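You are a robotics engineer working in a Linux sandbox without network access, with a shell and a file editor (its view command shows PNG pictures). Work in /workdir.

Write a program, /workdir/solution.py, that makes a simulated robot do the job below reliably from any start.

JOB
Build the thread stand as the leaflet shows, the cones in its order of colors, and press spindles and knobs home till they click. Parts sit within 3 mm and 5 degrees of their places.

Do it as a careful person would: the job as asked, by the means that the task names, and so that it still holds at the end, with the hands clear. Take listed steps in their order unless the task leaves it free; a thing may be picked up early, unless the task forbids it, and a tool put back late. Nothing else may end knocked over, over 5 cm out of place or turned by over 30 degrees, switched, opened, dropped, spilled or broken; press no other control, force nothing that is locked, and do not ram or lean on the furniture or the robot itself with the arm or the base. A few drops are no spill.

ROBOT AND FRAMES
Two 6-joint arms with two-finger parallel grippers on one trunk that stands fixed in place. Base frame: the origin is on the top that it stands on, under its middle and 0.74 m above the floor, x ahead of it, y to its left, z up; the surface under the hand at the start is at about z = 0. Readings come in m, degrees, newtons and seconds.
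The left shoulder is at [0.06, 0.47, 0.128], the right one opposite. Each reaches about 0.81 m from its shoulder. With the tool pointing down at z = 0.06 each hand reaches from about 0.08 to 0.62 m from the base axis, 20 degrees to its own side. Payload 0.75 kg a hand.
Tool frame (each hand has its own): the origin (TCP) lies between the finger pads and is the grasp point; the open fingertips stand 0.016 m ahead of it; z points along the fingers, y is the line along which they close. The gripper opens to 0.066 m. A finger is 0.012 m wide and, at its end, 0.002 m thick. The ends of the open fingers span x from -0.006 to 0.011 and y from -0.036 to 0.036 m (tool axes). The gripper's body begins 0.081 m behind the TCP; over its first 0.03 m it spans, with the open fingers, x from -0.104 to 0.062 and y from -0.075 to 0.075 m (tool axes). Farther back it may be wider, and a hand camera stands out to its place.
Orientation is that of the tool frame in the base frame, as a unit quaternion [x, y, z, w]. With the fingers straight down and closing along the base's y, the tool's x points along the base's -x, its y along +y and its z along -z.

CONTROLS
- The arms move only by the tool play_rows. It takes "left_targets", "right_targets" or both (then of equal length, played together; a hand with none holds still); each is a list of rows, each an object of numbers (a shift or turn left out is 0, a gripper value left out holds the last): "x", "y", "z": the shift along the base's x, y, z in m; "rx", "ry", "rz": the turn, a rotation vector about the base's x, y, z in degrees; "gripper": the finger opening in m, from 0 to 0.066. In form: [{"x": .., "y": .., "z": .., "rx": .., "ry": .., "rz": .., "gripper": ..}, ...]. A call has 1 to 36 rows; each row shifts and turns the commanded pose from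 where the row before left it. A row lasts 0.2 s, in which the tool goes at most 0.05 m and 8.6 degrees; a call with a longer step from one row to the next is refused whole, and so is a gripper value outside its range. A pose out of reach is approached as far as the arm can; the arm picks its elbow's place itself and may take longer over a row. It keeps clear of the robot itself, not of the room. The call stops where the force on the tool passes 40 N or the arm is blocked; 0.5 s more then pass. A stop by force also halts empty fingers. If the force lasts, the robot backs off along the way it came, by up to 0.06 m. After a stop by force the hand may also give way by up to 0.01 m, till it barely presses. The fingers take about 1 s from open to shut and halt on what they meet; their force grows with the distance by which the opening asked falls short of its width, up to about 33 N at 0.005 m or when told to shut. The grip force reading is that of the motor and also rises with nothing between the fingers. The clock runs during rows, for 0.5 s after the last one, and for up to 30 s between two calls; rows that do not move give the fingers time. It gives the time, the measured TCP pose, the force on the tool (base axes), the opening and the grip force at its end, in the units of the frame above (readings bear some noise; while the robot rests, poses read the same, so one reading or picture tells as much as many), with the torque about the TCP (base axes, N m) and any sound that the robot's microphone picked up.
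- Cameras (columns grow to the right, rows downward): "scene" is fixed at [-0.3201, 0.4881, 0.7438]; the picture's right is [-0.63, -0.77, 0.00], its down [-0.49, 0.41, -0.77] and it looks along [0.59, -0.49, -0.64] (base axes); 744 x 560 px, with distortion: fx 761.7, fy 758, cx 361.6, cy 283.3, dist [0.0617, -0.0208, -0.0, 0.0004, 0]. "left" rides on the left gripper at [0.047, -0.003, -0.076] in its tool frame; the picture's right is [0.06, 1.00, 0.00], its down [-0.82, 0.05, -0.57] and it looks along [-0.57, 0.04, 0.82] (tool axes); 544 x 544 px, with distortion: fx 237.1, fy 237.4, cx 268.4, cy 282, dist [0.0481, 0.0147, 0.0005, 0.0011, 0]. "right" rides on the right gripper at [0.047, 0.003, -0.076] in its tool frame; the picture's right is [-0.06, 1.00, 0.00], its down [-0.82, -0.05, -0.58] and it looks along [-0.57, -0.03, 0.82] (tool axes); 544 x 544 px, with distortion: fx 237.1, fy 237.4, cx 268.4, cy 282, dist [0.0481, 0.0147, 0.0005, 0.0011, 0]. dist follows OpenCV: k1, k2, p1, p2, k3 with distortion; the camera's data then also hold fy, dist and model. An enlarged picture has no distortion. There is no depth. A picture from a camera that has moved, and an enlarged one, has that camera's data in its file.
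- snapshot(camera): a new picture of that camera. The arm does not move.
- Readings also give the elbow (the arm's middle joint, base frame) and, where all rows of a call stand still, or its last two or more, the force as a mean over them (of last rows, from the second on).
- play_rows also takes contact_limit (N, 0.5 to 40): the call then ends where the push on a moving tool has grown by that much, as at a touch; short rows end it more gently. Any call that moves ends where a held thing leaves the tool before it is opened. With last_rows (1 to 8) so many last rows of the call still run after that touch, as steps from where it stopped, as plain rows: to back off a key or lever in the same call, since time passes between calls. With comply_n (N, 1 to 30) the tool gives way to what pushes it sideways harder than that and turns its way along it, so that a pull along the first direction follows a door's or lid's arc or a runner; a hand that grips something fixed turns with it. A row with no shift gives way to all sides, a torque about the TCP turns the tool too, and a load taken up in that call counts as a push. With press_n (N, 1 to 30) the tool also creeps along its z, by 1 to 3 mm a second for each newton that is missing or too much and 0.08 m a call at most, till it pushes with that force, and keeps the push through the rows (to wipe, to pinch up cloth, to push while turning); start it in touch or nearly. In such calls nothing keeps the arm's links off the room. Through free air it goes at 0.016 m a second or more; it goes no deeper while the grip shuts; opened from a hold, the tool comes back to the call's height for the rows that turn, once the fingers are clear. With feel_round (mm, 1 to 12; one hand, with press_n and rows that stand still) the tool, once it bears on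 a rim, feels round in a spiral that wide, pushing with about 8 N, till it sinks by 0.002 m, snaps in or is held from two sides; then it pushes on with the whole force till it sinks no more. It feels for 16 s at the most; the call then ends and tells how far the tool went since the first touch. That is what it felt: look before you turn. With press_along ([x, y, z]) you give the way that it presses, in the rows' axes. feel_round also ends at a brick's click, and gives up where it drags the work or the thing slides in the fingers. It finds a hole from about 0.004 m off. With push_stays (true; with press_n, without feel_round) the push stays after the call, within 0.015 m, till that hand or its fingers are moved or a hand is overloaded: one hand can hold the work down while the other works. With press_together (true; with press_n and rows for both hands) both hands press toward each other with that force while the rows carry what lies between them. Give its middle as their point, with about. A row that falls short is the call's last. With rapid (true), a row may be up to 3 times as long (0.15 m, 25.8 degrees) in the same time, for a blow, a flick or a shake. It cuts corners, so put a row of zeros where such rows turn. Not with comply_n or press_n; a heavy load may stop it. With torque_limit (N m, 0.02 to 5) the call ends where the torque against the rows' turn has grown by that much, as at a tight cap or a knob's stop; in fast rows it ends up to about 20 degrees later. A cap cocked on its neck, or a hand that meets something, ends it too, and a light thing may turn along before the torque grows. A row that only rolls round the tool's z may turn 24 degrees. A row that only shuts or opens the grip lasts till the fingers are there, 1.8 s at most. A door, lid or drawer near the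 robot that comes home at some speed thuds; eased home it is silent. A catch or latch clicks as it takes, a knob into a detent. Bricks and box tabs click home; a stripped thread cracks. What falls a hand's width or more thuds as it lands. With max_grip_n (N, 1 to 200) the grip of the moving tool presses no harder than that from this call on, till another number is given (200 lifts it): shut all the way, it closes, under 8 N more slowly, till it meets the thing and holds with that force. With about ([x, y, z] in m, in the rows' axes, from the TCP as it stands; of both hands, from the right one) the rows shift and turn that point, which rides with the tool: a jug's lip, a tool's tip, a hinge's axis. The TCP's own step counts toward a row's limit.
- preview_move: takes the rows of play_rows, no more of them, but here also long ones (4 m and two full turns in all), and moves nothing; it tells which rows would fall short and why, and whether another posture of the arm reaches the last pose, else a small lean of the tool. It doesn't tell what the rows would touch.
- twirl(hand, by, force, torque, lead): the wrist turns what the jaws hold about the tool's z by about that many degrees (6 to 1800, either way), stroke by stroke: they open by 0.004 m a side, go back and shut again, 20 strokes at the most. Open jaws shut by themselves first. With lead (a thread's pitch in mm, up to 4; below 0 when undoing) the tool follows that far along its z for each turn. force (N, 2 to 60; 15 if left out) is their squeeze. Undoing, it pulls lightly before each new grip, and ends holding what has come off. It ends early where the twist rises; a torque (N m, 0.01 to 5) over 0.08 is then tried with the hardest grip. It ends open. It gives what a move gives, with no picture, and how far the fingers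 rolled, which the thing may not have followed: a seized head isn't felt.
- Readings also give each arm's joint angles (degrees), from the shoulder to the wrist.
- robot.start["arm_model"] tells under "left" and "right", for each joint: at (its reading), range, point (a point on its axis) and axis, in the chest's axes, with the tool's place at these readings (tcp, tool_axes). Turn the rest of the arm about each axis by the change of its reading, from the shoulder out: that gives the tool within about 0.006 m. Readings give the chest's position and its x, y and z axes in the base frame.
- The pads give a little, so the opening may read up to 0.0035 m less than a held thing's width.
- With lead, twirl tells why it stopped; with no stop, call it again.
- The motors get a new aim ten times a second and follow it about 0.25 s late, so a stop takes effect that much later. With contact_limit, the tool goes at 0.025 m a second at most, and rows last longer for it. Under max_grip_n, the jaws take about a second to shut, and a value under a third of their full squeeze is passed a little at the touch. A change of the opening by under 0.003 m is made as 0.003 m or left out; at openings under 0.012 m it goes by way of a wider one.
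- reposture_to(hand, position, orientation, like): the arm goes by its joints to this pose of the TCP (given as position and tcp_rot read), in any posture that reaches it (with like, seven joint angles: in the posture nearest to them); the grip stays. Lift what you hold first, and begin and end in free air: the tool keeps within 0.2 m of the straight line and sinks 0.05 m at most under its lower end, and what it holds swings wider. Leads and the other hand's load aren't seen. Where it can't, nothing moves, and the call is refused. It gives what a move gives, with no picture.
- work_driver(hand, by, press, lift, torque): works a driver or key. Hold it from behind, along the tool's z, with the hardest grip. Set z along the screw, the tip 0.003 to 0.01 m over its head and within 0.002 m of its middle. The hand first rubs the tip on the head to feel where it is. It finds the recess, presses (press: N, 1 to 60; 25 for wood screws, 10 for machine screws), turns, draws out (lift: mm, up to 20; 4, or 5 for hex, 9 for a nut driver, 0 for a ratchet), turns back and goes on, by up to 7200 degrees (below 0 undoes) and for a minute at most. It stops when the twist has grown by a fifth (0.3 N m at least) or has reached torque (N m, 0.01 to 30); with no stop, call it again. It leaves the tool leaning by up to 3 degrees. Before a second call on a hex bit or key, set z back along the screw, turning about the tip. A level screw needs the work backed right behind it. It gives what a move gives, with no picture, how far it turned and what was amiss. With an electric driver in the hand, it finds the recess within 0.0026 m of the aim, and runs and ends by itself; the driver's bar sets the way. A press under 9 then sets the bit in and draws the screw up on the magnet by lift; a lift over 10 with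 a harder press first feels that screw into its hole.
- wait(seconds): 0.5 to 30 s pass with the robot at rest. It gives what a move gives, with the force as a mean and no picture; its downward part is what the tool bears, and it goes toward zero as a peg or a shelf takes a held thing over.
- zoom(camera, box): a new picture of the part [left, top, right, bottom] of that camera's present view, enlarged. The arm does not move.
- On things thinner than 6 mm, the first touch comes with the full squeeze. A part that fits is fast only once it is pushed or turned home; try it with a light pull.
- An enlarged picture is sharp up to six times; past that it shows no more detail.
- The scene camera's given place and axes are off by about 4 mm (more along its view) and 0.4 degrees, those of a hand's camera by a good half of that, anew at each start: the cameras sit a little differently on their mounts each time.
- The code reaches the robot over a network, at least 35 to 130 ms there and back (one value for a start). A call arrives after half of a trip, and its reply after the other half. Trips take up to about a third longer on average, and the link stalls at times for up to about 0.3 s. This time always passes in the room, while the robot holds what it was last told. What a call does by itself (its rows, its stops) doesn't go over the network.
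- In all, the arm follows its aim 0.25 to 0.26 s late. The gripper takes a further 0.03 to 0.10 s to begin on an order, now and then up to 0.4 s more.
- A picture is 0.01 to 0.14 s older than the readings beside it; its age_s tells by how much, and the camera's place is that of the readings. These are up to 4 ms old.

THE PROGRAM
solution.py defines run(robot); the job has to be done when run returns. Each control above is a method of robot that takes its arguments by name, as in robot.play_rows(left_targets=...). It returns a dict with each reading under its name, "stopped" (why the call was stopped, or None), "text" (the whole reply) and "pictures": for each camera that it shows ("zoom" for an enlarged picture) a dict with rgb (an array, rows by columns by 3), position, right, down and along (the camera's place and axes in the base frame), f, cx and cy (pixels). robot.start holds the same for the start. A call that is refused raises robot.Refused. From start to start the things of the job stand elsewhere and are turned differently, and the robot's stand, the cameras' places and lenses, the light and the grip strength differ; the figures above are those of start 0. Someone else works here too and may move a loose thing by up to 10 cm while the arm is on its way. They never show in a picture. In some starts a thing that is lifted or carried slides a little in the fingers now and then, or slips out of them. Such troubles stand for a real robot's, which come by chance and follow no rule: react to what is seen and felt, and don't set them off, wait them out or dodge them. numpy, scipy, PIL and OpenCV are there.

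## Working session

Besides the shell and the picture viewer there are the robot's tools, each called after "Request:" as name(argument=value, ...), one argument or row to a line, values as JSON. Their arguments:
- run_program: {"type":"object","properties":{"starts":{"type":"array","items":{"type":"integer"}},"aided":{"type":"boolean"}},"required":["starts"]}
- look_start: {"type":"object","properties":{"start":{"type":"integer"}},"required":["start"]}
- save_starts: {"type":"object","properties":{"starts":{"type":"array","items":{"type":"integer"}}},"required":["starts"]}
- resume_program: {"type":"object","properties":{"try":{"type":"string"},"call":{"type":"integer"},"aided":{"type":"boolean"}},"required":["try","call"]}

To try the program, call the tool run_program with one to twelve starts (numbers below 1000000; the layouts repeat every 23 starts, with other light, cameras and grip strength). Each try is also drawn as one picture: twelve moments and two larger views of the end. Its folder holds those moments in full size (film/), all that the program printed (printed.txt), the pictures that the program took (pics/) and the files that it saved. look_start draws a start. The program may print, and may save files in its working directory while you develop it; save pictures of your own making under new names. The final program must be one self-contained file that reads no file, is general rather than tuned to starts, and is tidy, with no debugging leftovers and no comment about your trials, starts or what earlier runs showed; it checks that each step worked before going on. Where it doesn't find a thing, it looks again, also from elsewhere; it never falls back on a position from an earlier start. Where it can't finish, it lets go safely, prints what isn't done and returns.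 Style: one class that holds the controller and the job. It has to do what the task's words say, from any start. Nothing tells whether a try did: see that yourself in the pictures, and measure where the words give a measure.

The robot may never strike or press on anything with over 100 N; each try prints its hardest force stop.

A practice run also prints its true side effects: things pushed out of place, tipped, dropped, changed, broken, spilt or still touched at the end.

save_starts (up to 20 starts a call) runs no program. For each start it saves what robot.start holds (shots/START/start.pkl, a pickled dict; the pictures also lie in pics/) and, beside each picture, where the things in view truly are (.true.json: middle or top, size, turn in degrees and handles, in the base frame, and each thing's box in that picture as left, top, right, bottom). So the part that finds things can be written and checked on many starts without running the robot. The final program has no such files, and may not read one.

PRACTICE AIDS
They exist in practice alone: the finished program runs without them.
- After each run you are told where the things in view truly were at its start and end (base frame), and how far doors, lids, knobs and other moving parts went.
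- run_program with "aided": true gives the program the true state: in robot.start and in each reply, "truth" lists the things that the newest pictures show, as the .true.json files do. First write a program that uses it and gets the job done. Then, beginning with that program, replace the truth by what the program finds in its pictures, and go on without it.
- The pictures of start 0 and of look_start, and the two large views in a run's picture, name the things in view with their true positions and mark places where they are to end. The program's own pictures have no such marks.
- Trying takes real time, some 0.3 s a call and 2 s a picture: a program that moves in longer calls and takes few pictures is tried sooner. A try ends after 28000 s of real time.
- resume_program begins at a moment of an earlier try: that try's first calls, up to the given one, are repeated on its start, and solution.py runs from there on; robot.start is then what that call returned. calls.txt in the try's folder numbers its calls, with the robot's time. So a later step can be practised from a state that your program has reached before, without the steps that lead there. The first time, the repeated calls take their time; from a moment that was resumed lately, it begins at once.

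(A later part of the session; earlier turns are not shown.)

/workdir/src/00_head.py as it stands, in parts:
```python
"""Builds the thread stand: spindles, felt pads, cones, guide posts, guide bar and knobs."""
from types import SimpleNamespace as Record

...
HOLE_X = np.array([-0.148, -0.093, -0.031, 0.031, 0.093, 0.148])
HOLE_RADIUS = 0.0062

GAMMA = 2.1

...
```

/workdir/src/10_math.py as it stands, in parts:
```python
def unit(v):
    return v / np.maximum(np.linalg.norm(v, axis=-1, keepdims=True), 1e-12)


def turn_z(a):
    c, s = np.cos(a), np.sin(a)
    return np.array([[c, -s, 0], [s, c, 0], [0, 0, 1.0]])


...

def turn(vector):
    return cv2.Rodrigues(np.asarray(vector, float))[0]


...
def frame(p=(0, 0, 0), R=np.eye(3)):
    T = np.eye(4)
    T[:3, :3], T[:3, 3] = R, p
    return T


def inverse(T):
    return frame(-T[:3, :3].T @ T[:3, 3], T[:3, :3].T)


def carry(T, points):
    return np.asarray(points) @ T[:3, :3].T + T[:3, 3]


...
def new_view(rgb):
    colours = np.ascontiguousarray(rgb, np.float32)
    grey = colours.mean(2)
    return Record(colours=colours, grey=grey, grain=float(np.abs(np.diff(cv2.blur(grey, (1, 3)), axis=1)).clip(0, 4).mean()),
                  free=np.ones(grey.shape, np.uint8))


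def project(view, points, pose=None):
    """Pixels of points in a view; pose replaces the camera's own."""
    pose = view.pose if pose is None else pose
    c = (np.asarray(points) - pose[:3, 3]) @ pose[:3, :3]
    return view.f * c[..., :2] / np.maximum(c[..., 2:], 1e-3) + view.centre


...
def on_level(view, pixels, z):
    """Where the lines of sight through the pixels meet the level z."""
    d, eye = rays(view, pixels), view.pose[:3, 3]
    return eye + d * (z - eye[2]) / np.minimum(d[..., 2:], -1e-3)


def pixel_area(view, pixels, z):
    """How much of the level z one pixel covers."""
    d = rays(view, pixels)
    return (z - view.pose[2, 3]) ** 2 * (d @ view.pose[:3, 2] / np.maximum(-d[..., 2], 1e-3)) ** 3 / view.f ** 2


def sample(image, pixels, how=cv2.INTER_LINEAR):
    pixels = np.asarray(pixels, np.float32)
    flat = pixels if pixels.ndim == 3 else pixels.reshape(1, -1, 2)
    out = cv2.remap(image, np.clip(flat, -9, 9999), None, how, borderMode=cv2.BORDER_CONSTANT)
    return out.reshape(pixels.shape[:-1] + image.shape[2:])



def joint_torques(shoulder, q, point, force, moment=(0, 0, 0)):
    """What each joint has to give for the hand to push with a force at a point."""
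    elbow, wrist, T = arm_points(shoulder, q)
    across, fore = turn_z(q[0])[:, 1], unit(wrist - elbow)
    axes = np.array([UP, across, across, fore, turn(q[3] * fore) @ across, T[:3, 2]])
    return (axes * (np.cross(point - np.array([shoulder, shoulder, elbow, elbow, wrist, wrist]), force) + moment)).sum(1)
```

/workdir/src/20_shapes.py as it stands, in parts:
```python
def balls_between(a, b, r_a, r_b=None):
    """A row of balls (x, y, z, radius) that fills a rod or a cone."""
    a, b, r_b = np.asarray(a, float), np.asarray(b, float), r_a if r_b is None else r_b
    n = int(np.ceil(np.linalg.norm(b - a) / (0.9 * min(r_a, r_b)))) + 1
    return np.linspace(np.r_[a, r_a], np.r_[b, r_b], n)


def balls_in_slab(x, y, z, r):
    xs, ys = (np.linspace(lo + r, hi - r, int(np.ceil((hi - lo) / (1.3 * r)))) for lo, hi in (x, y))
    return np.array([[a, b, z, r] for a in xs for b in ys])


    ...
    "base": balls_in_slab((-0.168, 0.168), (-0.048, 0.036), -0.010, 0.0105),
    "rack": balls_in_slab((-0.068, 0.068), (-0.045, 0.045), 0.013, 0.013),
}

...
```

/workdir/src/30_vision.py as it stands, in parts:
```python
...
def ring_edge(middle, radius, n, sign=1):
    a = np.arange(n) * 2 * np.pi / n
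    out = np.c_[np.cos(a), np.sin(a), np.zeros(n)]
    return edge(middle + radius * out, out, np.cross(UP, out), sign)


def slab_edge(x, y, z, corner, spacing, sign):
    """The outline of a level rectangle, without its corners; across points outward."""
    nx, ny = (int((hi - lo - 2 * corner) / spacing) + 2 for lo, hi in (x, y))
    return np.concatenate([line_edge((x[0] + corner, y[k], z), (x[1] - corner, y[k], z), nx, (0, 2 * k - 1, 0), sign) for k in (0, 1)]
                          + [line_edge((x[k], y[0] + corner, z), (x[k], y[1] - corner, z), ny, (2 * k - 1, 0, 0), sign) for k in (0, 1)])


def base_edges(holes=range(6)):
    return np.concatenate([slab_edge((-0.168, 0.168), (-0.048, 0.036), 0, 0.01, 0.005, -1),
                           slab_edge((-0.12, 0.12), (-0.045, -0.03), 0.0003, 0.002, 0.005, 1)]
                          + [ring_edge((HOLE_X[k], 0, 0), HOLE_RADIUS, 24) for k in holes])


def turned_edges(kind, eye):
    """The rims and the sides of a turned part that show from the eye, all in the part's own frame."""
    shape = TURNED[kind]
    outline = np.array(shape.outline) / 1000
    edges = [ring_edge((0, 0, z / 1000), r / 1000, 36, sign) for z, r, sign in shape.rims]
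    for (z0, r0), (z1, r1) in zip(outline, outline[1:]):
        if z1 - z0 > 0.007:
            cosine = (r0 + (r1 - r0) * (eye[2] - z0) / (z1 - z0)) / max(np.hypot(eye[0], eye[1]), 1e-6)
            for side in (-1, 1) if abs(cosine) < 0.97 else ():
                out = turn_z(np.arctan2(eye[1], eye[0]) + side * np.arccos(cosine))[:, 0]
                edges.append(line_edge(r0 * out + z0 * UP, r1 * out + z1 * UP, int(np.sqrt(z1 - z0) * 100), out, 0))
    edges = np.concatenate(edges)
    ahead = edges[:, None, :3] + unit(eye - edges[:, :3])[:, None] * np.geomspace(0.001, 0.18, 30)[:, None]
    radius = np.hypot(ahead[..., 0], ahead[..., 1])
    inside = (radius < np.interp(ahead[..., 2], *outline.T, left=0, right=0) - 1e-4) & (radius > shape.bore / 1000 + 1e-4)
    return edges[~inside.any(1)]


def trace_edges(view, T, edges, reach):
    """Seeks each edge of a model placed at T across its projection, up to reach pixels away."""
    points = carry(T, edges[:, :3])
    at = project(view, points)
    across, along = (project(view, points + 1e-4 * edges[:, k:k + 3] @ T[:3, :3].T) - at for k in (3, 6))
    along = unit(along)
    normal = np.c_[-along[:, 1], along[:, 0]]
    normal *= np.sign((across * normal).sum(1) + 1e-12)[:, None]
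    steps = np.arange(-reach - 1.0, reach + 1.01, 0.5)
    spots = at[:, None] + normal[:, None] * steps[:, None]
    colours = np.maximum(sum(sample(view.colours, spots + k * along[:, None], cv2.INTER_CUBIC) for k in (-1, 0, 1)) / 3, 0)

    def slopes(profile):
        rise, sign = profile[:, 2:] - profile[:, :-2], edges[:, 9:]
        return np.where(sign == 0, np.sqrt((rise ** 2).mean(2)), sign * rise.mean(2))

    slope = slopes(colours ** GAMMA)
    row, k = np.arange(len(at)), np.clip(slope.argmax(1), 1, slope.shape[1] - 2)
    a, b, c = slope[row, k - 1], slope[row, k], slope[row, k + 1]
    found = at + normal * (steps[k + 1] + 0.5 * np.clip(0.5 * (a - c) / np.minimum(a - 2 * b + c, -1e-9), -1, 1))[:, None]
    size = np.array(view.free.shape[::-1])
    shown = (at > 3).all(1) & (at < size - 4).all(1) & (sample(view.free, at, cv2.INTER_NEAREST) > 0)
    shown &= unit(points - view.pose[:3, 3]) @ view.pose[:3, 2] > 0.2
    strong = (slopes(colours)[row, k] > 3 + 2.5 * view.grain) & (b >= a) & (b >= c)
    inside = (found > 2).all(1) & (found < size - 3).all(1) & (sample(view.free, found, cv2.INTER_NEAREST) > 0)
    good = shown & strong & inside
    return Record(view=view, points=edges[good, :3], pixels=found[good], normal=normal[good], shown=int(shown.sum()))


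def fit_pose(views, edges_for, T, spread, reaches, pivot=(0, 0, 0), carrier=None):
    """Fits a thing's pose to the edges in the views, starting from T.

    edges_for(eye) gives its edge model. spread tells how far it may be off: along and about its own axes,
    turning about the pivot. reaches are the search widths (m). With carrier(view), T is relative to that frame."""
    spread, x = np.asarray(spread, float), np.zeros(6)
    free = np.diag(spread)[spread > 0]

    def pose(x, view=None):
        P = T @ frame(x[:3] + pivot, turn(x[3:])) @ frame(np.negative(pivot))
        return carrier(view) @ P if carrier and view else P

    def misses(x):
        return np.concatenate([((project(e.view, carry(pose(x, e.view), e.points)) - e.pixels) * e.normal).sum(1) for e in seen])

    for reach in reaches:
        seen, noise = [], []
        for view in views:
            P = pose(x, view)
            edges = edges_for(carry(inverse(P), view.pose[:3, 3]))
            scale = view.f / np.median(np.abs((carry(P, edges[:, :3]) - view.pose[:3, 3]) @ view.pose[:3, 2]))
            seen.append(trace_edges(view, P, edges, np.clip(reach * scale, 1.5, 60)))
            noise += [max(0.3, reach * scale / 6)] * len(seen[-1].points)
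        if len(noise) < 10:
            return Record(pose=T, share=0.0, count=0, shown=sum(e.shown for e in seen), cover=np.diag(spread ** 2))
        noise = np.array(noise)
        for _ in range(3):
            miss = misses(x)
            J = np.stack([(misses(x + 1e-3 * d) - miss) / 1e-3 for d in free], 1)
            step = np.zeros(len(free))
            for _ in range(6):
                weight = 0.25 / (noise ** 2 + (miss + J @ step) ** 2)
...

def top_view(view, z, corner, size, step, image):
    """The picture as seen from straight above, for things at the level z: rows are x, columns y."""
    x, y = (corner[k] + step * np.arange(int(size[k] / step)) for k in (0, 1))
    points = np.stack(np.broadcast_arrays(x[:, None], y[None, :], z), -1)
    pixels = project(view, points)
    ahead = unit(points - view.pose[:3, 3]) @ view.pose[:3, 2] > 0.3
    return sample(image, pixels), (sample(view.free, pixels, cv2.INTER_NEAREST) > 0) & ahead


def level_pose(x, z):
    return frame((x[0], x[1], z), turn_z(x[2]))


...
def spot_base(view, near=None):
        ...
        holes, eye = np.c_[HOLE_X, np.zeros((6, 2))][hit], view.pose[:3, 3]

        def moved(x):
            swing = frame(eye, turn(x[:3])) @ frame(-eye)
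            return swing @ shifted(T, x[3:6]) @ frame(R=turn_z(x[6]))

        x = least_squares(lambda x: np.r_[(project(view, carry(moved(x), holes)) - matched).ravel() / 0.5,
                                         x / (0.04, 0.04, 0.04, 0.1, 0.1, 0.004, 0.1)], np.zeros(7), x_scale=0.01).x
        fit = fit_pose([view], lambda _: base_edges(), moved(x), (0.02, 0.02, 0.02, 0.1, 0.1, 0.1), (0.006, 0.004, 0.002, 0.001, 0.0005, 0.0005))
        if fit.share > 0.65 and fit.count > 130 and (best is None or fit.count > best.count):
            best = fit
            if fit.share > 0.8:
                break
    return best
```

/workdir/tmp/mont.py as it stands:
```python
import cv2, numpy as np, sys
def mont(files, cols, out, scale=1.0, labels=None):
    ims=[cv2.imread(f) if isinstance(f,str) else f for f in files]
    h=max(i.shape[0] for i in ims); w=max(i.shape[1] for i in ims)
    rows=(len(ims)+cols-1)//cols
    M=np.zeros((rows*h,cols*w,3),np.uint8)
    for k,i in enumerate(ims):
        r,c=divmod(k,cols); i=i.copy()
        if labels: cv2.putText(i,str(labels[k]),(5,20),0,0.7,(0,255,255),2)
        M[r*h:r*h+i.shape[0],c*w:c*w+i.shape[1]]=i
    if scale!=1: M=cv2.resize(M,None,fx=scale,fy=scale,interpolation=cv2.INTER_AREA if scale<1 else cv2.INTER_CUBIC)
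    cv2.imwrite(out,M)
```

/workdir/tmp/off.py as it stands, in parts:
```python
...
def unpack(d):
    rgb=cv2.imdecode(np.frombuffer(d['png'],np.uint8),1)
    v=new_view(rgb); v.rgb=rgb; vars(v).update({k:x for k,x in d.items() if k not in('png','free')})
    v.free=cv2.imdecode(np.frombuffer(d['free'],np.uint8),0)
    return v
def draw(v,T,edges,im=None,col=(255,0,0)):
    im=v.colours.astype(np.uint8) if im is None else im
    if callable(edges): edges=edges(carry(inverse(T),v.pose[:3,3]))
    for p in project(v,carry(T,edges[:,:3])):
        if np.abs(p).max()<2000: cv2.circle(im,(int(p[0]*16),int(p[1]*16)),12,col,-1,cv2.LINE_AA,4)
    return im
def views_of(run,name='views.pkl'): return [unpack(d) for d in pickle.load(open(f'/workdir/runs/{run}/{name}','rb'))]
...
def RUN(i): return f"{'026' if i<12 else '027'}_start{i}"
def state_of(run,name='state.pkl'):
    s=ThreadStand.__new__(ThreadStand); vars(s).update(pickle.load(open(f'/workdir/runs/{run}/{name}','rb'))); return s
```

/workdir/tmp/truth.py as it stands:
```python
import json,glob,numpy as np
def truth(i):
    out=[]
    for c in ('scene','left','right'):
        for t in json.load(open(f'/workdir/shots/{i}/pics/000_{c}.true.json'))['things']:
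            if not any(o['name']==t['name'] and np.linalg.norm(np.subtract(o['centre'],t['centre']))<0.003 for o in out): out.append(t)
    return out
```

View /workdir/tmp/m.png

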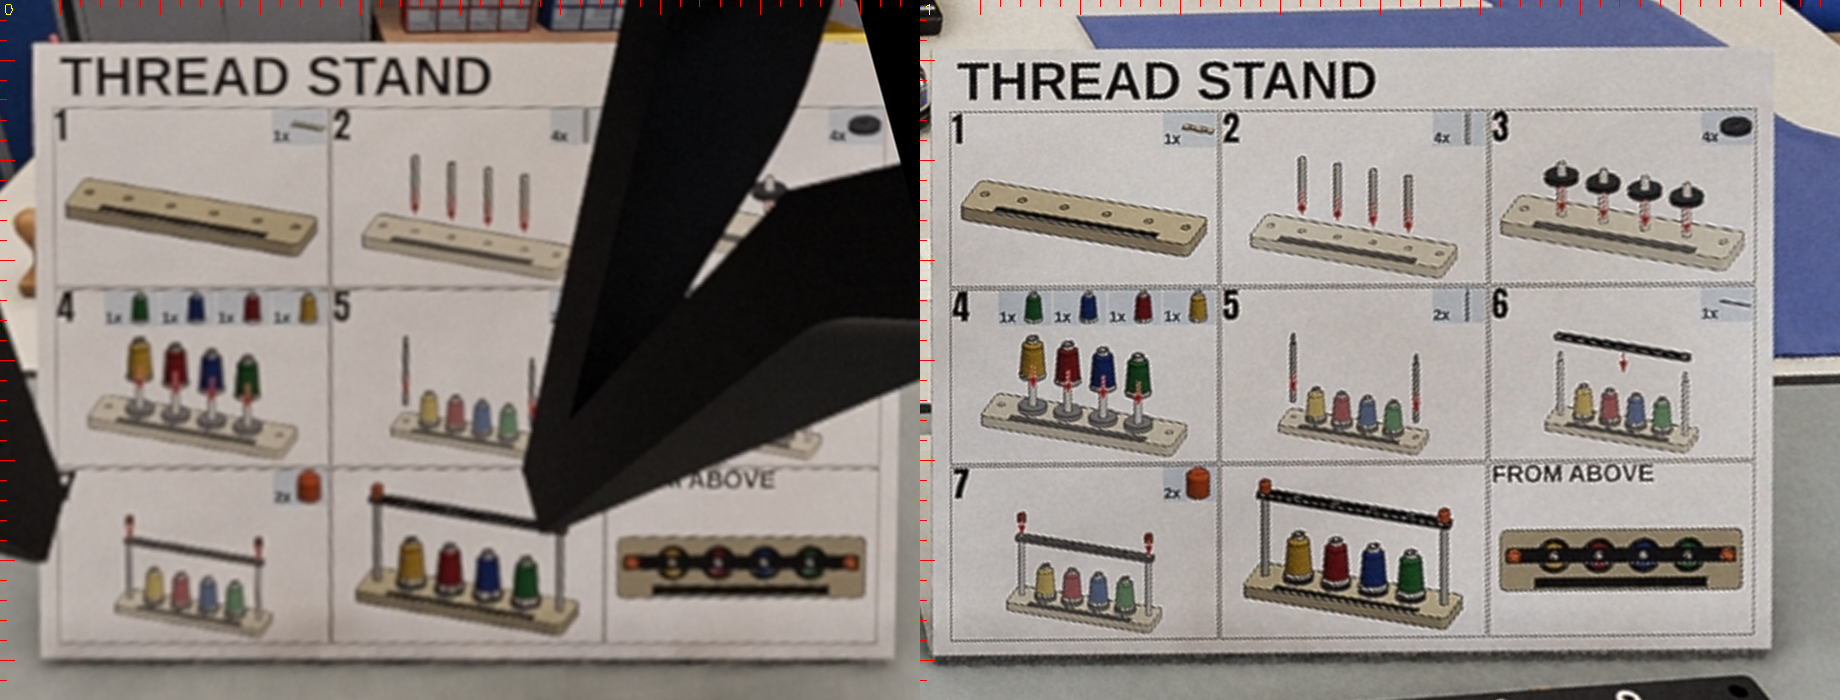

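```bash
cd /workdir
cat >> tmp/off.py <<'E'
def truth_in(s,i):
    tr=truth(i%23); c=[t for t in tr if 'base' in t['name']][0]['centre']
    b=carry(s.base,(0,-.006,0)); a=np.arctan2(b[1],b[0])-np.arctan2(c[1],c[0])
    out=[]
    for t in tr:
        k={'thread stand base':'base','felt pad':'pad','embroidery cone':'cone','thread guide bar':'bar','guide post':'post','spindle':'spindle','post knob':'knob','parts block':'rack'}.get(t['name'],t['name'])
        p=turn_z(a)@t['centre']; p[2]=t['foot_top_z'][0]
        out.append((k,frame(p,turn_z(np.radians(t['yaw'])+a))))
    return out
E
cat > tmp/a.py <<'E'
exec(open('/workdir/tmp/off.py').read())
from collections import defaultdict
D=defaultdict(list); names=set()
for i in range(23):
    s=state_of(RUN(i)); vs=views_of(RUN(i))[:10]; tr=truth_in(s,i); names|={k for k,_ in tr}
    whites=[]
    for v in vs:
        g=np.array([(x,y,0) for x in np.arange(0.05,0.45,.01) for y in np.arange(-.36,.36,.01)]); px=project(v,g)
        ok=(sample(v.free,px,cv2.INTER_NEAREST)>0)&((g-v.pose[:3,3])@v.pose[:3,2]>0.05)
        c=sample(v.colours,px[ok]); w=np.median(c,0); whites.append(w)
        hsv=cv2.cvtColor(v.colours/w.astype(np.float32),cv2.COLOR_RGB2HSV)
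        D['table'].append(np.percentile(sample(hsv,px[ok])[:,1:],[25,75],axis=0).T.ravel())
        for k,T in tr+[('base',s.base)]:
            e=unit((v.pose[:3,3]-T[:3,3])*(1,1,0))
            p={'pad':T[:3,3]+e*.015+(0,0,.01),'cone':T[:3,3]+e*.018+(0,0,.045),'knob':T[:3,3]+(0,0,.015),'bar':carry(T,(0,0,.009)),'spindle':T[:3,3]+(0,0,.093)}.get(k)
            if k=='base' and T is s.base: p=carry(T,(0,0.015,0))
            if k=='post': p=T[:3,3]+e*.014+(0,0,.019); k='wood'
            if p is None: continue
            x=project(v,p)
            if sample(v.free,x[None],cv2.INTER_NEAREST)[0] and (p-v.pose[:3,3])@v.pose[:3,2]>0.05:
                h=sample(hsv,x[None],cv2.INTER_NEAREST)[0]; h[0]=(h[0]+40)%360-40
                if k=='cone': k=['red','yellow','green','blue'][np.argmin(abs(h[0]-np.array([0,50,130,225])))]
                D[k].append(h)
    whites=np.array(whites)
    if i%4==0: print(i,whites[:5].mean(0),whites[:5].mean(1).round(),whites[5:].mean(0),whites[5:].mean(1).round(),(whites[:5,0]/whites[:5,2]))
print(names)
for k,d in D.items(): print(k,len(d),*np.percentile(d,[2,10,50,90,98],axis=0).T)
E
python3 tmp/a.py
```

```text
0 [139.87 136.88 127.58] [136. 135. 137. 137. 129.] [152.26 146.19 136.63] [137. 138. 171. 144. 136.] [1.08 1.09 1.1  1.1  1.11]
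4 [145.83 147.99 134.26] [145. 137. 147. 141. 144.] [154.67 155.5  141.68] [155. 148. 155. 150. 145.] [1.08 1.1  1.09 1.08 1.08]
8 [148.77 150.81 149.15] [148. 147. 144. 155. 154.] [163.93 164.9  163.09] [152. 154. 160. 176. 178.] [0.99 1.   1.   0.99 1.  ]
12 [162.72 171.76 170.42] [168. 167. 165. 169. 172.] [147.66 149.28 142.32] [146. 143. 144. 150. 149.] [0.94 0.95 0.95 0.97 0.97]
16 [151.5  153.82 145.99] [146. 148. 146. 159. 153.] [167.46 162.9  148.07] [156. 162. 171. 153. 156.] [1.03 1.04 1.04 1.03 1.04]
20 [147.47 145.51 132.63] [135. 139. 152. 142. 142.] [141.3  138.16 123.49] [132. 131. 143. 137. 129.] [1.11 1.12 1.12 1.11 1.11]
{'post', 'base', 'pad', 'knob', 'cone', 'spindle', 'bar'}
table 230 [0.01 0.01 0.01 0.02 0.04] [0.02 0.02 0.04 0.08 0.11] [0.8  0.87 0.92 0.96 0.97] [1.03 1.05 1.08 1.13 1.15]
pad 333 [-33.7  -16.13 257.96 303.83 317.  ] [0.02 0.03 0.05 0.08 0.1 ] [0.36 0.4  0.48 0.56 0.6 ]
blue 90 [222.2  223.08 224.28 225.68 227.83] [0.54 0.68 0.83 0.89 0.92] [0.5  0.55 0.7  0.97 1.12]
green 86 [120.6  125.69 129.97 134.59 135.61] [0.29 0.54 0.7  0.79 0.84] [0.36 0.41 0.52 0.66 0.76]
yellow 91 [39.27 43.42 45.74 49.77 51.65] [0.47 0.69 0.8  0.89 0.92] [0.7  0.82 1.05 1.28 1.37]
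bar 121 [-38.29 -22.64   5.86  92.52 314.08] [0.02 0.03 0.06 0.08 0.1 ] [0.29 0.32 0.44 0.52 0.56]
wood 124 [ 15.68  29.84  33.63  36.99 248.59] [0.04 0.21 0.37 0.42 0.45] [0.85 0.97 1.13 1.28 1.38]
base 80 [22.21 24.75 31.03 38.72 47.98] [0.05 0.06 0.1  0.14 0.17] [1.26 1.32 1.45 1.56 1.63]
red 86 [-4.43 -3.35 -0.96  0.85  1.26] [0.51 0.64 0.83 0.89 0.92] [0.51 0.59 0.71 0.93 0.98]
spindle 173 [-29.05  -8.02 244.97 296.07 314.58] [0.01 0.02 0.05 0.14 0.31] [0.95 1.1  1.48 1.63 1.69]
knob 11 [-17.38  16.44  21.48  22.47 168.43] [0.01 0.01 0.75 0.78 0.86] [0.69 0.7  1.47 1.63 1.66]
```

```bash
cd /workdir && cp -r src tmp/src_v1 && python3 - <<'E'
import re
p='src/00_head.py'; t=open(p).read()
i=t.index('GAMMA = 2.1')
t=t[:i]+'''EYELET_X = HOLE_X[1:5]

# The rack that the rods come in, the rest under the bar and the leaflet (m).
RACK_TOP, RACK_FLOOR, REST_TOP = 0.0245, 0.005, 0.012
RACK_HOLES = [(x, y) for y in (-0.0225, 0.0225) for x in (-0.045, 0.0, 0.045)]
LEAFLET_SLOPE = np.radians(60)
DRAWN_CONES = np.array([(-0.025, 0.046, 0), (-0.0055, 0.043, 0), (0.0135, 0.040, 0), (0.033, 0.037, 0)])

# Colours, as spans of hue, saturation and brightness, with the table taken as white.
GAMMA = 2.1
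CONE_COLOURS = ("red", "yellow", "green", "blue")
COLOURS = {
    "red": ((-18, 9), (0.5, 1), (0.15, 9)), "yellow": ((38, 62), (0.55, 1), (0.3, 9)),
    "green": ((100, 165), (0.4, 1), (0.12, 9)), "blue": ((205, 248), (0.45, 1), (0.15, 9)),
    "orange": ((10, 29), (0.6, 1), (0.4, 9)), "wood": ((22, 44), (0.22, 0.58), (0.7, 9)),
    "dark": ((-40, 320), (0, 0.3), (0, 0.66)), "pale": ((-40, 320), (0, 0.24), (1.2, 9)),
    "table": ((-40, 320), (0, 0.15), (0.72, 1.2)),
}

# The turned parts, in mm from the foot up: outline (z, r), bore radius and rims (z, r, 1 if brighter outside).
TURNED = {
    "spindle": Record(outline=((0, 4.5), (2.5, 6), (93.5, 6), (96, 4.5)), bore=-1,
                      rims=((2.5, 6, 0), (93.5, 6, 0), (96, 4.5, 0))),
    "post": Record(outline=((0, 4.5), (2.5, 6), (151, 6), (151.01, 4), (168, 4), (171, 2.4)), bore=-1,
                   rims=((2.5, 6, 0), (151, 6, -1), (171, 2.4, -1))),
    "pad": Record(outline=((0, 24), (9, 24), (10, 23)), bore=6.8,
                  rims=((0, 24, 1), (9, 24, 0), (10, 7.8, 0), (9, 6.8, 0))),
    "cone": Record(outline=((0, 22), (4, 22), (8, 20.7), (58, 17), (63, 10), (70, 10)), bore=6.75,
                   rims=((0, 22, -1), (8, 20.7, 1), (58, 17, 0), (63, 10, -1), (70, 10, 0), (70, 6.75, 1))),
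    "knob": Record(outline=((0, 9), (16.8, 9), (20, 6)), bore=-1,
                   rims=((0.3, 9, 0), (16.8, 9, 0), (20, 6, 0))),
}
'''
t=t.replace('HOLE_RADIUS = 0.0062\n\n','HOLE_RADIUS = 0.0062\n')
open(p,'w').write(t)

p='src/20_shapes.py'; t=open(p).read()
t=t.replace('''    "rack": balls_in_slab((-0.068, 0.068), (-0.045, 0.045), 0.013, 0.013),
''','''    "rack": balls_in_slab((-0.067, 0.067), (-0.045, 0.045), 0.0125, 0.0125),
    "rest": np.concatenate([balls_between((x, -0.017, 0.006), (x, 0.017, 0.006), 0.007) for x in (-0.062, 0.062)]),
    "leaflet": np.r_[balls_in_slab((-0.215, 0.215), (0, 0.06), -0.008, 0.009), balls_in_slab((-0.22, 0.22), (0.04, 0.31), -0.018, 0.02),
                     [(x, y, -1.7 * (0.29 - y), 0.025) for x in (-0.19, 0.19) for y in np.arange(0.16, 0.28, 0.012)]],
''')
t+='''

def blocked(eye, points, balls):
    """Which points the balls hide from the eye."""
    sight, to_ball, radius = points - eye, balls[:, :3] - eye, balls[:, 3] - 0.0015
    far = np.linalg.norm(sight, axis=1, keepdims=True)
    along = (sight / far) @ to_ball.T
    inside = radius ** 2 - (to_ball ** 2).sum(1) + along ** 2
    return ((inside > 0) & (along > 0) & (along - np.sqrt(np.abs(inside)) < far)).any(1)
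'''
open(p,'w').write(t)

p='src/30_vision.py'; t=open(p).read()
t=t.replace('''def base_edges(holes=range(6)):
    return np.concatenate([slab_edge((-0.168, 0.168), (-0.048, 0.036), 0, 0.01, 0.005, -1),
                           slab_edge((-0.12, 0.12), (-0.045, -0.03), 0.0003, 0.002, 0.005, 1)]
                          + [ring_edge((HOLE_X[k], 0, 0), HOLE_RADIUS, 24) for k in holes])
''','''FLAT_EDGES = {
    "base": np.concatenate([slab_edge((-0.168, 0.168), (-0.048, 0.036), 0, 0.01, 0.005, -1),
                            slab_edge((-0.12, 0.12), (-0.045, -0.03), 0.0003, 0.002, 0.005, 1)]
                           + [ring_edge((x, 0, 0), HOLE_RADIUS, 24) for x in HOLE_X]),
    "bar": np.concatenate([slab_edge((-0.16, 0.16), (-0.011, 0.011), 0.009, 0.005, 0.005, 0)]
                          + [ring_edge((x, 0, 0.009), 0.0045, 16, 0) for x in HOLE_X[::5]]
                          + [ring_edge((x, 0, 0.0091), r, 14, sign) for x in EYELET_X for r, sign in ((0.0055, -1), (0.0029, 1))]),
    "rack": slab_edge((-0.067, 0.067), (-0.0443, 0.0443), RACK_TOP, 0.006, 0.004, 0),
    "leaflet": slab_edge((-0.21, 0.21), (0, 0.3), 0, 0.005, 0.008, -1),
}
''')
t=t.replace('''def turned_edges(kind, eye):
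    """The rims and the sides of a turned part that show from the eye, all in the part's own frame."""
    shape = TURNED[kind]
''','''def model_edges(kind, eye):
    """The edges of a thing that show from the eye, all in the thing's own frame."""
    if kind in FLAT_EDGES:
        return FLAT_EDGES[kind]
    shape = TURNED[kind]
''')
t=t.replace('''def fit_pose(views, edges_for, T, spread, reaches, pivot=(0, 0, 0), carrier=None):
    """Fits a thing's pose to the edges in the views, starting from T.

    edges_for(eye) gives its edge model. spread tells how far it may be off: along and about its own axes,
    turning about the pivot. reaches are the search widths (m). With carrier(view), T is relative to that frame."""''','''def fit_pose(views, kind, T, spread, reaches, pivot=(0, 0, 0), screen=np.zeros((0, 4))):
    """Fits a thing's pose to the edges in the views, starting from T.

    spread tells how far it may be off: along and about its own axes, turning about the pivot.
    reaches are the search widths (m), and screen holds the balls of other things that may hide it."""''')
t=t.replace('''    def pose(x, view=None):
        P = T @ frame(x[:3] + pivot, turn(x[3:])) @ frame(np.negative(pivot))
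        return carrier(view) @ P if carrier and view else P

    def misses(x):
        return np.concatenate([((project(e.view, carry(pose(x, e.view), e.points)) - e.pixels) * e.normal).sum(1) for e in seen])
''','''    def pose(x):
        return T @ frame(x[:3] + pivot, turn(x[3:])) @ frame(np.negative(pivot))

    def misses(x):
        P = pose(x)
        return np.concatenate([((project(e.view, carry(P, e.points)) - e.pixels) * e.normal).sum(1) for e in seen])
''')
t=t.replace('''        seen, noise = [], []
        for view in views:
            P = pose(x, view)
            edges = edges_for(carry(inverse(P), view.pose[:3, 3]))
            scale = view.f / np.median(np.abs((carry(P, edges[:, :3]) - view.pose[:3, 3]) @ view.pose[:3, 2]))
            seen.append(trace_edges(view, P, edges, np.clip(reach * scale, 1.5, 60)))
            noise += [max(0.3, reach * scale / 6)] * len(seen[-1].points)
''','''        seen, noise, P = [], [], pose(x)
        for view in views:
            eye = view.pose[:3, 3]
            edges = model_edges(kind, carry(inverse(P), eye))
            edges = edges[in_sight(view, carry(P, edges[:, :3]), screen)]
            if len(edges):
                scale = view.f / np.median((carry(P, edges[:, :3]) - eye) @ view.pose[:3, 2])
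                seen.append(trace_edges(view, P, edges, np.clip(reach * scale, 1.5, 60)))
                noise += [max(0.3, reach * scale / 6)] * len(seen[-1].points)
''')
t=t.replace('''    size = np.array(view.free.shape[::-1])
    shown = (at > 3).all(1) & (at < size - 4).all(1) & (sample(view.free, at, cv2.INTER_NEAREST) > 0)
    shown &= unit(points - view.pose[:3, 3]) @ view.pose[:3, 2] > 0.2
    strong = (slopes(colours)[row, k] > 3 + 2.5 * view.grain) & (b >= a) & (b >= c)
    inside = (found > 2).all(1) & (found < size - 3).all(1) & (sample(view.free, found, cv2.INTER_NEAREST) > 0)
    good = shown & strong & inside
    return Record(view=view, points=edges[good, :3], pixels=found[good], normal=normal[good], shown=int(shown.sum()))
''','''    good = (slopes(colours)[row, k] > 3 + 2.5 * view.grain) & (b >= a) & (b >= c) & (sample(view.free, found, cv2.INTER_NEAREST) > 0)
    return Record(view=view, points=edges[good, :3], pixels=found[good], normal=normal[good], shown=len(edges))
''')
t=t.replace('''def trace_edges(view''','''def in_sight(view, points, screen=np.zeros((0, 4))):
    """Which points lie in the picture, not hidden by the fingers or by the balls of the screen."""
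    eye = view.pose[:3, 3]
    shown = (sample(view.free, project(view, points), cv2.INTER_NEAREST) > 0) & (unit(points - eye) @ view.pose[:3, 2] > 0.2)
    if shown.any():
        shown[shown] = ~blocked(eye, points[shown], screen)
    return shown


def trace_edges(view''')
t=t.replace('fit_pose([view], lambda _: base_edges(), moved(x)','fit_pose([view], "base", moved(x)')
i=t.index('def top_view'); j=t.index('def level_pose')
t=t[:i]+t[j:]
open(p,'w').write(t)

p='src/10_math.py'; t=open(p).read()
t=t.replace('''    return Record(colours=colours, grey=grey, grain=float(np.abs(np.diff(cv2.blur(grey, (1, 3)), axis=1)).clip(0, 4).mean()),
                  free=np.ones(grey.shape, np.uint8))''','''    grain = float(np.abs(np.diff(cv2.blur(grey, (1, 3)), axis=1)).clip(0, 4).mean())
    return Record(colours=colours, grey=grey, grain=grain, free=np.pad(np.ones_like(grey[3:-3, 3:-3], np.uint8), 3), hsv=None)''')
t=t.replace('''def turn(vector):''','''def turn_x(a):
    c, s = np.cos(a), np.sin(a)
    return np.array([[1.0, 0, 0], [0, c, -s], [0, s, c]])


def turn(vector):''')
t=t.replace('\n\n\n\ndef joint_torques','\n\n\ndef joint_torques')
open(p,'w').write(t)
E
cat > src/40_spot.py <<'E'


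def coloured(view, colour):
    """The mask of a colour in a wide view, with the table taken as white."""
    if view.hsv is None:
        table = np.array([(x, y, 0) for x in np.arange(0.03, 0.48, 0.01) for y in np.arange(-0.42, 0.42, 0.01)])
        table = table[in_sight(view, table)]
        white = np.median(sample(view.colours, project(view, table)) if len(table) > 50 else view.colours[view.free > 0], 0)
        view.hsv = cv2.cvtColor(view.colours / np.maximum(white, 1), cv2.COLOR_RGB2HSV)
        view.hsv[..., 0] = (view.hsv[..., 0] + 40) % 360 - 40
    return cv2.inRange(view.hsv, *np.transpose(COLOURS[colour]).astype(float)) & view.free


def in_workspace(points):
    return (np.abs(np.asarray(points)[..., :2] - (0.3, 0)) < (0.4, 0.6)).all(-1)


def blobs(view, colour, z, least, most):
    """The middles of the patches of a colour whose area, if they lie at the level z, is within bounds."""
    mask = cv2.morphologyEx(coloured(view, colour), cv2.MORPH_OPEN, np.ones((2, 2)))
    _, _, stats, middles = cv2.connectedComponentsWithStats(mask)
    points, area = on_level(view, middles, z), stats[:, 4] * pixel_area(view, middles, z)
    return points[1:][((area > least) & (area < most) & (stats[:, 4] > 12) & in_workspace(points))[1:]]


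def flat_shapes(views, colour, z, half, angles, least, step=0.003):
    """Level poses at which a rectangle of that half size (a disc, for a single number) has the colour and its surround has not."""
    grid = np.stack(np.broadcast_arrays(np.arange(-0.1, 0.7, step)[:, None], np.arange(-0.6, 0.6, step), z), -1)
    hits, looks = np.zeros((2, *grid.shape[:2]), np.float32)
    for view in views:
        pixels, sight = project(view, grid), unit(grid - view.pose[:3, 3])
        weight = (sample(view.free, pixels, cv2.INTER_NEAREST) > 0) * (sight @ view.pose[:3, 2] > 0.3) * np.maximum(-sight[..., 2] - 0.4, 0) ** 2
        hits, looks = hits + weight * sample(coloured(view, colour), pixels, cv2.INTER_NEAREST), looks + weight
    seen, hits = np.float32(looks > 0), np.float32(hits / np.maximum(looks, 1e-9))
    reach = int(np.linalg.norm(half) / step) + 6
    x, y = np.mgrid[-reach:reach + 1, -reach:reach + 1] * step
    best, best_angle = np.zeros((2, *seen.shape))
    for a in angles:
        if np.isscalar(half):
            out = np.hypot(x, y) - half
        else:
            out = np.maximum(np.abs(x * np.cos(a) + y * np.sin(a)) - half[0], np.abs(y * np.cos(a) - x * np.sin(a)) - half[1])
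        shares = []
        for zone in (out < -0.002, (out > 0.005) & (out < 0.014)):
            hit, looked = (cv2.filter2D(image, -1, np.float32(zone / zone.sum()), borderType=cv2.BORDER_CONSTANT) for image in (hits, seen))
            shares.append(hit / np.maximum(looked, 0.8 if not shares else 0.3))
        score = shares[0] - shares[1]
        best_angle, best = np.where(score > best, a, best_angle), np.maximum(best, score)
    peaks = np.argwhere((best > least) & (best == cv2.dilate(best, np.ones((15, 15)))))
    return [level_pose((*grid[i, j, :2], best_angle[i, j]), z) for i, j in sorted(peaks, key=lambda p: -best[tuple(p)])[:8]]


def spot_leaflet(view):
    """Finds the leaflet by the row of four cones in its picture of the finished stand."""
    drawn = DRAWN_CONES @ turn_x(LEAFLET_SLOPE).T
    spots = [(colour, p) for colour in CONE_COLOURS for p in blobs(view, colour, drawn[:, 2].mean(), 6e-5, 8e-4)]
    rows = []
    for (first, a), (last, b) in permutations(spots, 2):
        if first != last and b[1] < a[1] - 0.04 and np.linalg.norm(b - a) < 0.07:
            row = [min(spots, key=lambda s: np.linalg.norm(s[1] - p)) for p in np.linspace(a, b, 4)]
            if {colour for colour, _ in row} == set(CONE_COLOURS):
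                rows.append(row)
    for row in rows:
        points = np.array([on_level(view, project(view, p), z) for (_, p), z in zip(row, drawn[:, 2])])
        along, drawn_along = points[3] - points[0], drawn[3] - drawn[0]
        yaw = np.arctan2(along[1], along[0]) - np.arctan2(drawn_along[1], drawn_along[0])
        foot = points.mean(0) - turn_z(yaw) @ drawn.mean(0)
        T = frame(foot, turn_z(yaw) @ turn_x(LEAFLET_SLOPE))
        fit = fit_pose([view], "leaflet", T, (0.01, 0.005, 0.01, 0.02, 0.08, 0.05), (0.02, 0.012, 0.006, 0.003, 0.002))
        level = abs(fit.pose[2, 3]) < 0.012 and abs(fit.pose[2, 0]) < 0.03
        if level and fit.share > 0.45 and fit.count > 30 and np.linalg.norm(carry(fit.pose, DRAWN_CONES) - points, axis=1).max() < 0.012:
            return Record(pose=fit.pose, order=[colour for colour, _ in row], share=fit.share)
    return None
E
sed -i 's/^from types import/from itertools import permutations\nfrom types import/' src/00_head.py
python3 - <<'E'
p='/workdir/tmp/off.py'; t=open(p).read()
t=t.replace("v.free=cv2.imdecode(np.frombuffer(d['free'],np.uint8),0)","v.free&=cv2.imdecode(np.frombuffer(d['free'],np.uint8),0)")
t=t.replace("    if callable(edges): edges=edges(carry(inverse(T),v.pose[:3,3]))","    if isinstance(edges,str): edges=model_edges(edges,carry(inverse(T),v.pose[:3,3]))")
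open(p,'w').write(t)
E
cat > tmp/a.py <<'E'
exec(open('/workdir/tmp/off.py').read())
import time
for i in range(23):
    vs=views_of(RUN(i))[:10]; out=[]; t=time.time()
    for k,v in enumerate(vs):
        f=spot_leaflet(v)
        if f: out.append(f"{k}:{''.join(c[0] for c in f.order)} {f.share:.2f} {f.pose[0,3]*1e3:.0f},{f.pose[1,3]*1e3:.0f},{f.pose[2,3]*1e3:.0f},{np.degrees(np.arctan2(f.pose[1,0],f.pose[0,0])):.0f},{np.degrees(np.arcsin(f.pose[2,1])):.0f}")
    print(i,'%.1fs'%(time.time()-t),len(out),' | '.join(out[:4]))
E
python3 tmp/a.py
```

```text
0 0.2s 2 4:yrbg 0.95 513,28,4,-94,60 | 9:yrbg 0.98 514,28,6,-94,60
1 0.1s 4 5:yrbg 0.83 536,80,-2,-91,60 | 6:yrbg 0.96 530,77,3,-91,60 | 8:yrbg 0.75 533,76,2,-91,60 | 9:yrbg 1.00 530,76,3,-91,60
2 0.1s 2 5:yrbg 0.82 524,90,-2,-94,60 | 9:yrbg 1.00 516,90,5,-93,60
3 0.1s 1 6:yrbg 0.90 467,-28,3,-89,60
4 0.2s 3 4:yrbg 0.72 511,19,-0,-91,62 | 6:yrbg 0.84 507,19,4,-91,60 | 9:yrbg 0.93 507,19,4,-90,60
5 0.1s 4 1:yrbg 0.95 523,4,2,-91,59 | 3:yrbg 0.99 522,2,-1,-91,60 | 6:yrbg 0.92 524,3,5,-91,60 | 8:yrbg 0.90 525,-6,6,-91,60
6 0.1s 4 4:yrbg 0.92 465,72,5,-87,60 | 5:yrbg 0.76 475,74,-3,-87,60 | 6:yrbg 1.00 465,77,6,-87,60 | 9:yrbg 0.99 466,73,7,-87,60
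7 0.1s 4 4:yrbg 0.74 516,28,-2,-91,62 | 6:yrbg 0.90 513,29,5,-90,60 | 8:yrbg 0.69 514,29,6,-90,60 | 9:yrbg 0.97 514,29,5,-90,60
8 0.1s 3 6:yrbg 0.90 517,22,5,-91,60 | 8:yrbg 0.92 516,23,5,-91,60 | 9:yrbg 0.97 517,23,5,-91,60
9 0.2s 2 4:yrbg 0.96 460,35,3,-88,60 | 9:yrbg 0.86 461,39,5,-87,60
10 0.2s 3 3:yrbg 1.00 519,-1,3,-89,60 | 4:yrbg 0.99 521,-1,4,-89,60 | 8:yrbg 0.88 522,-10,7,-89,60
11 0.1s 3 1:yrbg 1.00 521,0,4,-90,60 | 3:yrbg 1.00 520,-1,2,-90,60 | 8:yrbg 1.00 523,1,6,-89,60
12 0.1s 2 6:yrbg 0.91 512,23,5,-88,61 | 9:yrbg 0.97 513,22,5,-88,60
13 0.1s 1 6:yrbg 0.91 514,0,6,-90,60
14 0.1s 3 1:yrbg 0.92 479,17,6,-91,60 | 4:yrbg 0.95 480,15,5,-91,60 | 9:yrbg 0.99 481,17,6,-91,60
15 0.2s 5 1:yrbg 0.94 509,19,4,-91,60 | 4:yrbg 0.95 510,20,4,-91,60 | 6:yrbg 0.91 510,19,3,-91,60 | 8:yrbg 0.54 510,27,2,-91,60
16 0.1s 2 4:yrbg 0.92 508,91,4,-89,60 | 9:yrbg 0.97 508,91,5,-89,60
17 0.2s 2 6:yrbg 0.91 513,-2,5,-90,60 | 9:yrbg 0.91 513,-1,6,-90,60
18 0.2s 1 1:yrbg 1.00 474,-84,6,-89,60
19 0.2s 2 1:yrbg 0.97 461,-19,6,-86,60 | 4:yrbg 0.90 462,-19,5,-86,60
20 0.1s 2 6:yrbg 0.90 515,0,5,-89,60 | 9:yrbg 0.93 515,1,6,-89,60
21 0.2s 3 4:yrbg 0.94 511,49,5,-92,60 | 8:yrbg 0.84 514,48,8,-92,60 | 9:yrbg 1.00 513,48,6,-92,60
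22 0.2s 4 5:yrbg 0.85 525,69,-2,-85,60 | 6:yrbg 0.98 519,68,3,-86,60 | 8:yrbg 0.88 520,69,3,-86,60 | 9:yrbg 1.00 519,69,3,-86,60
```

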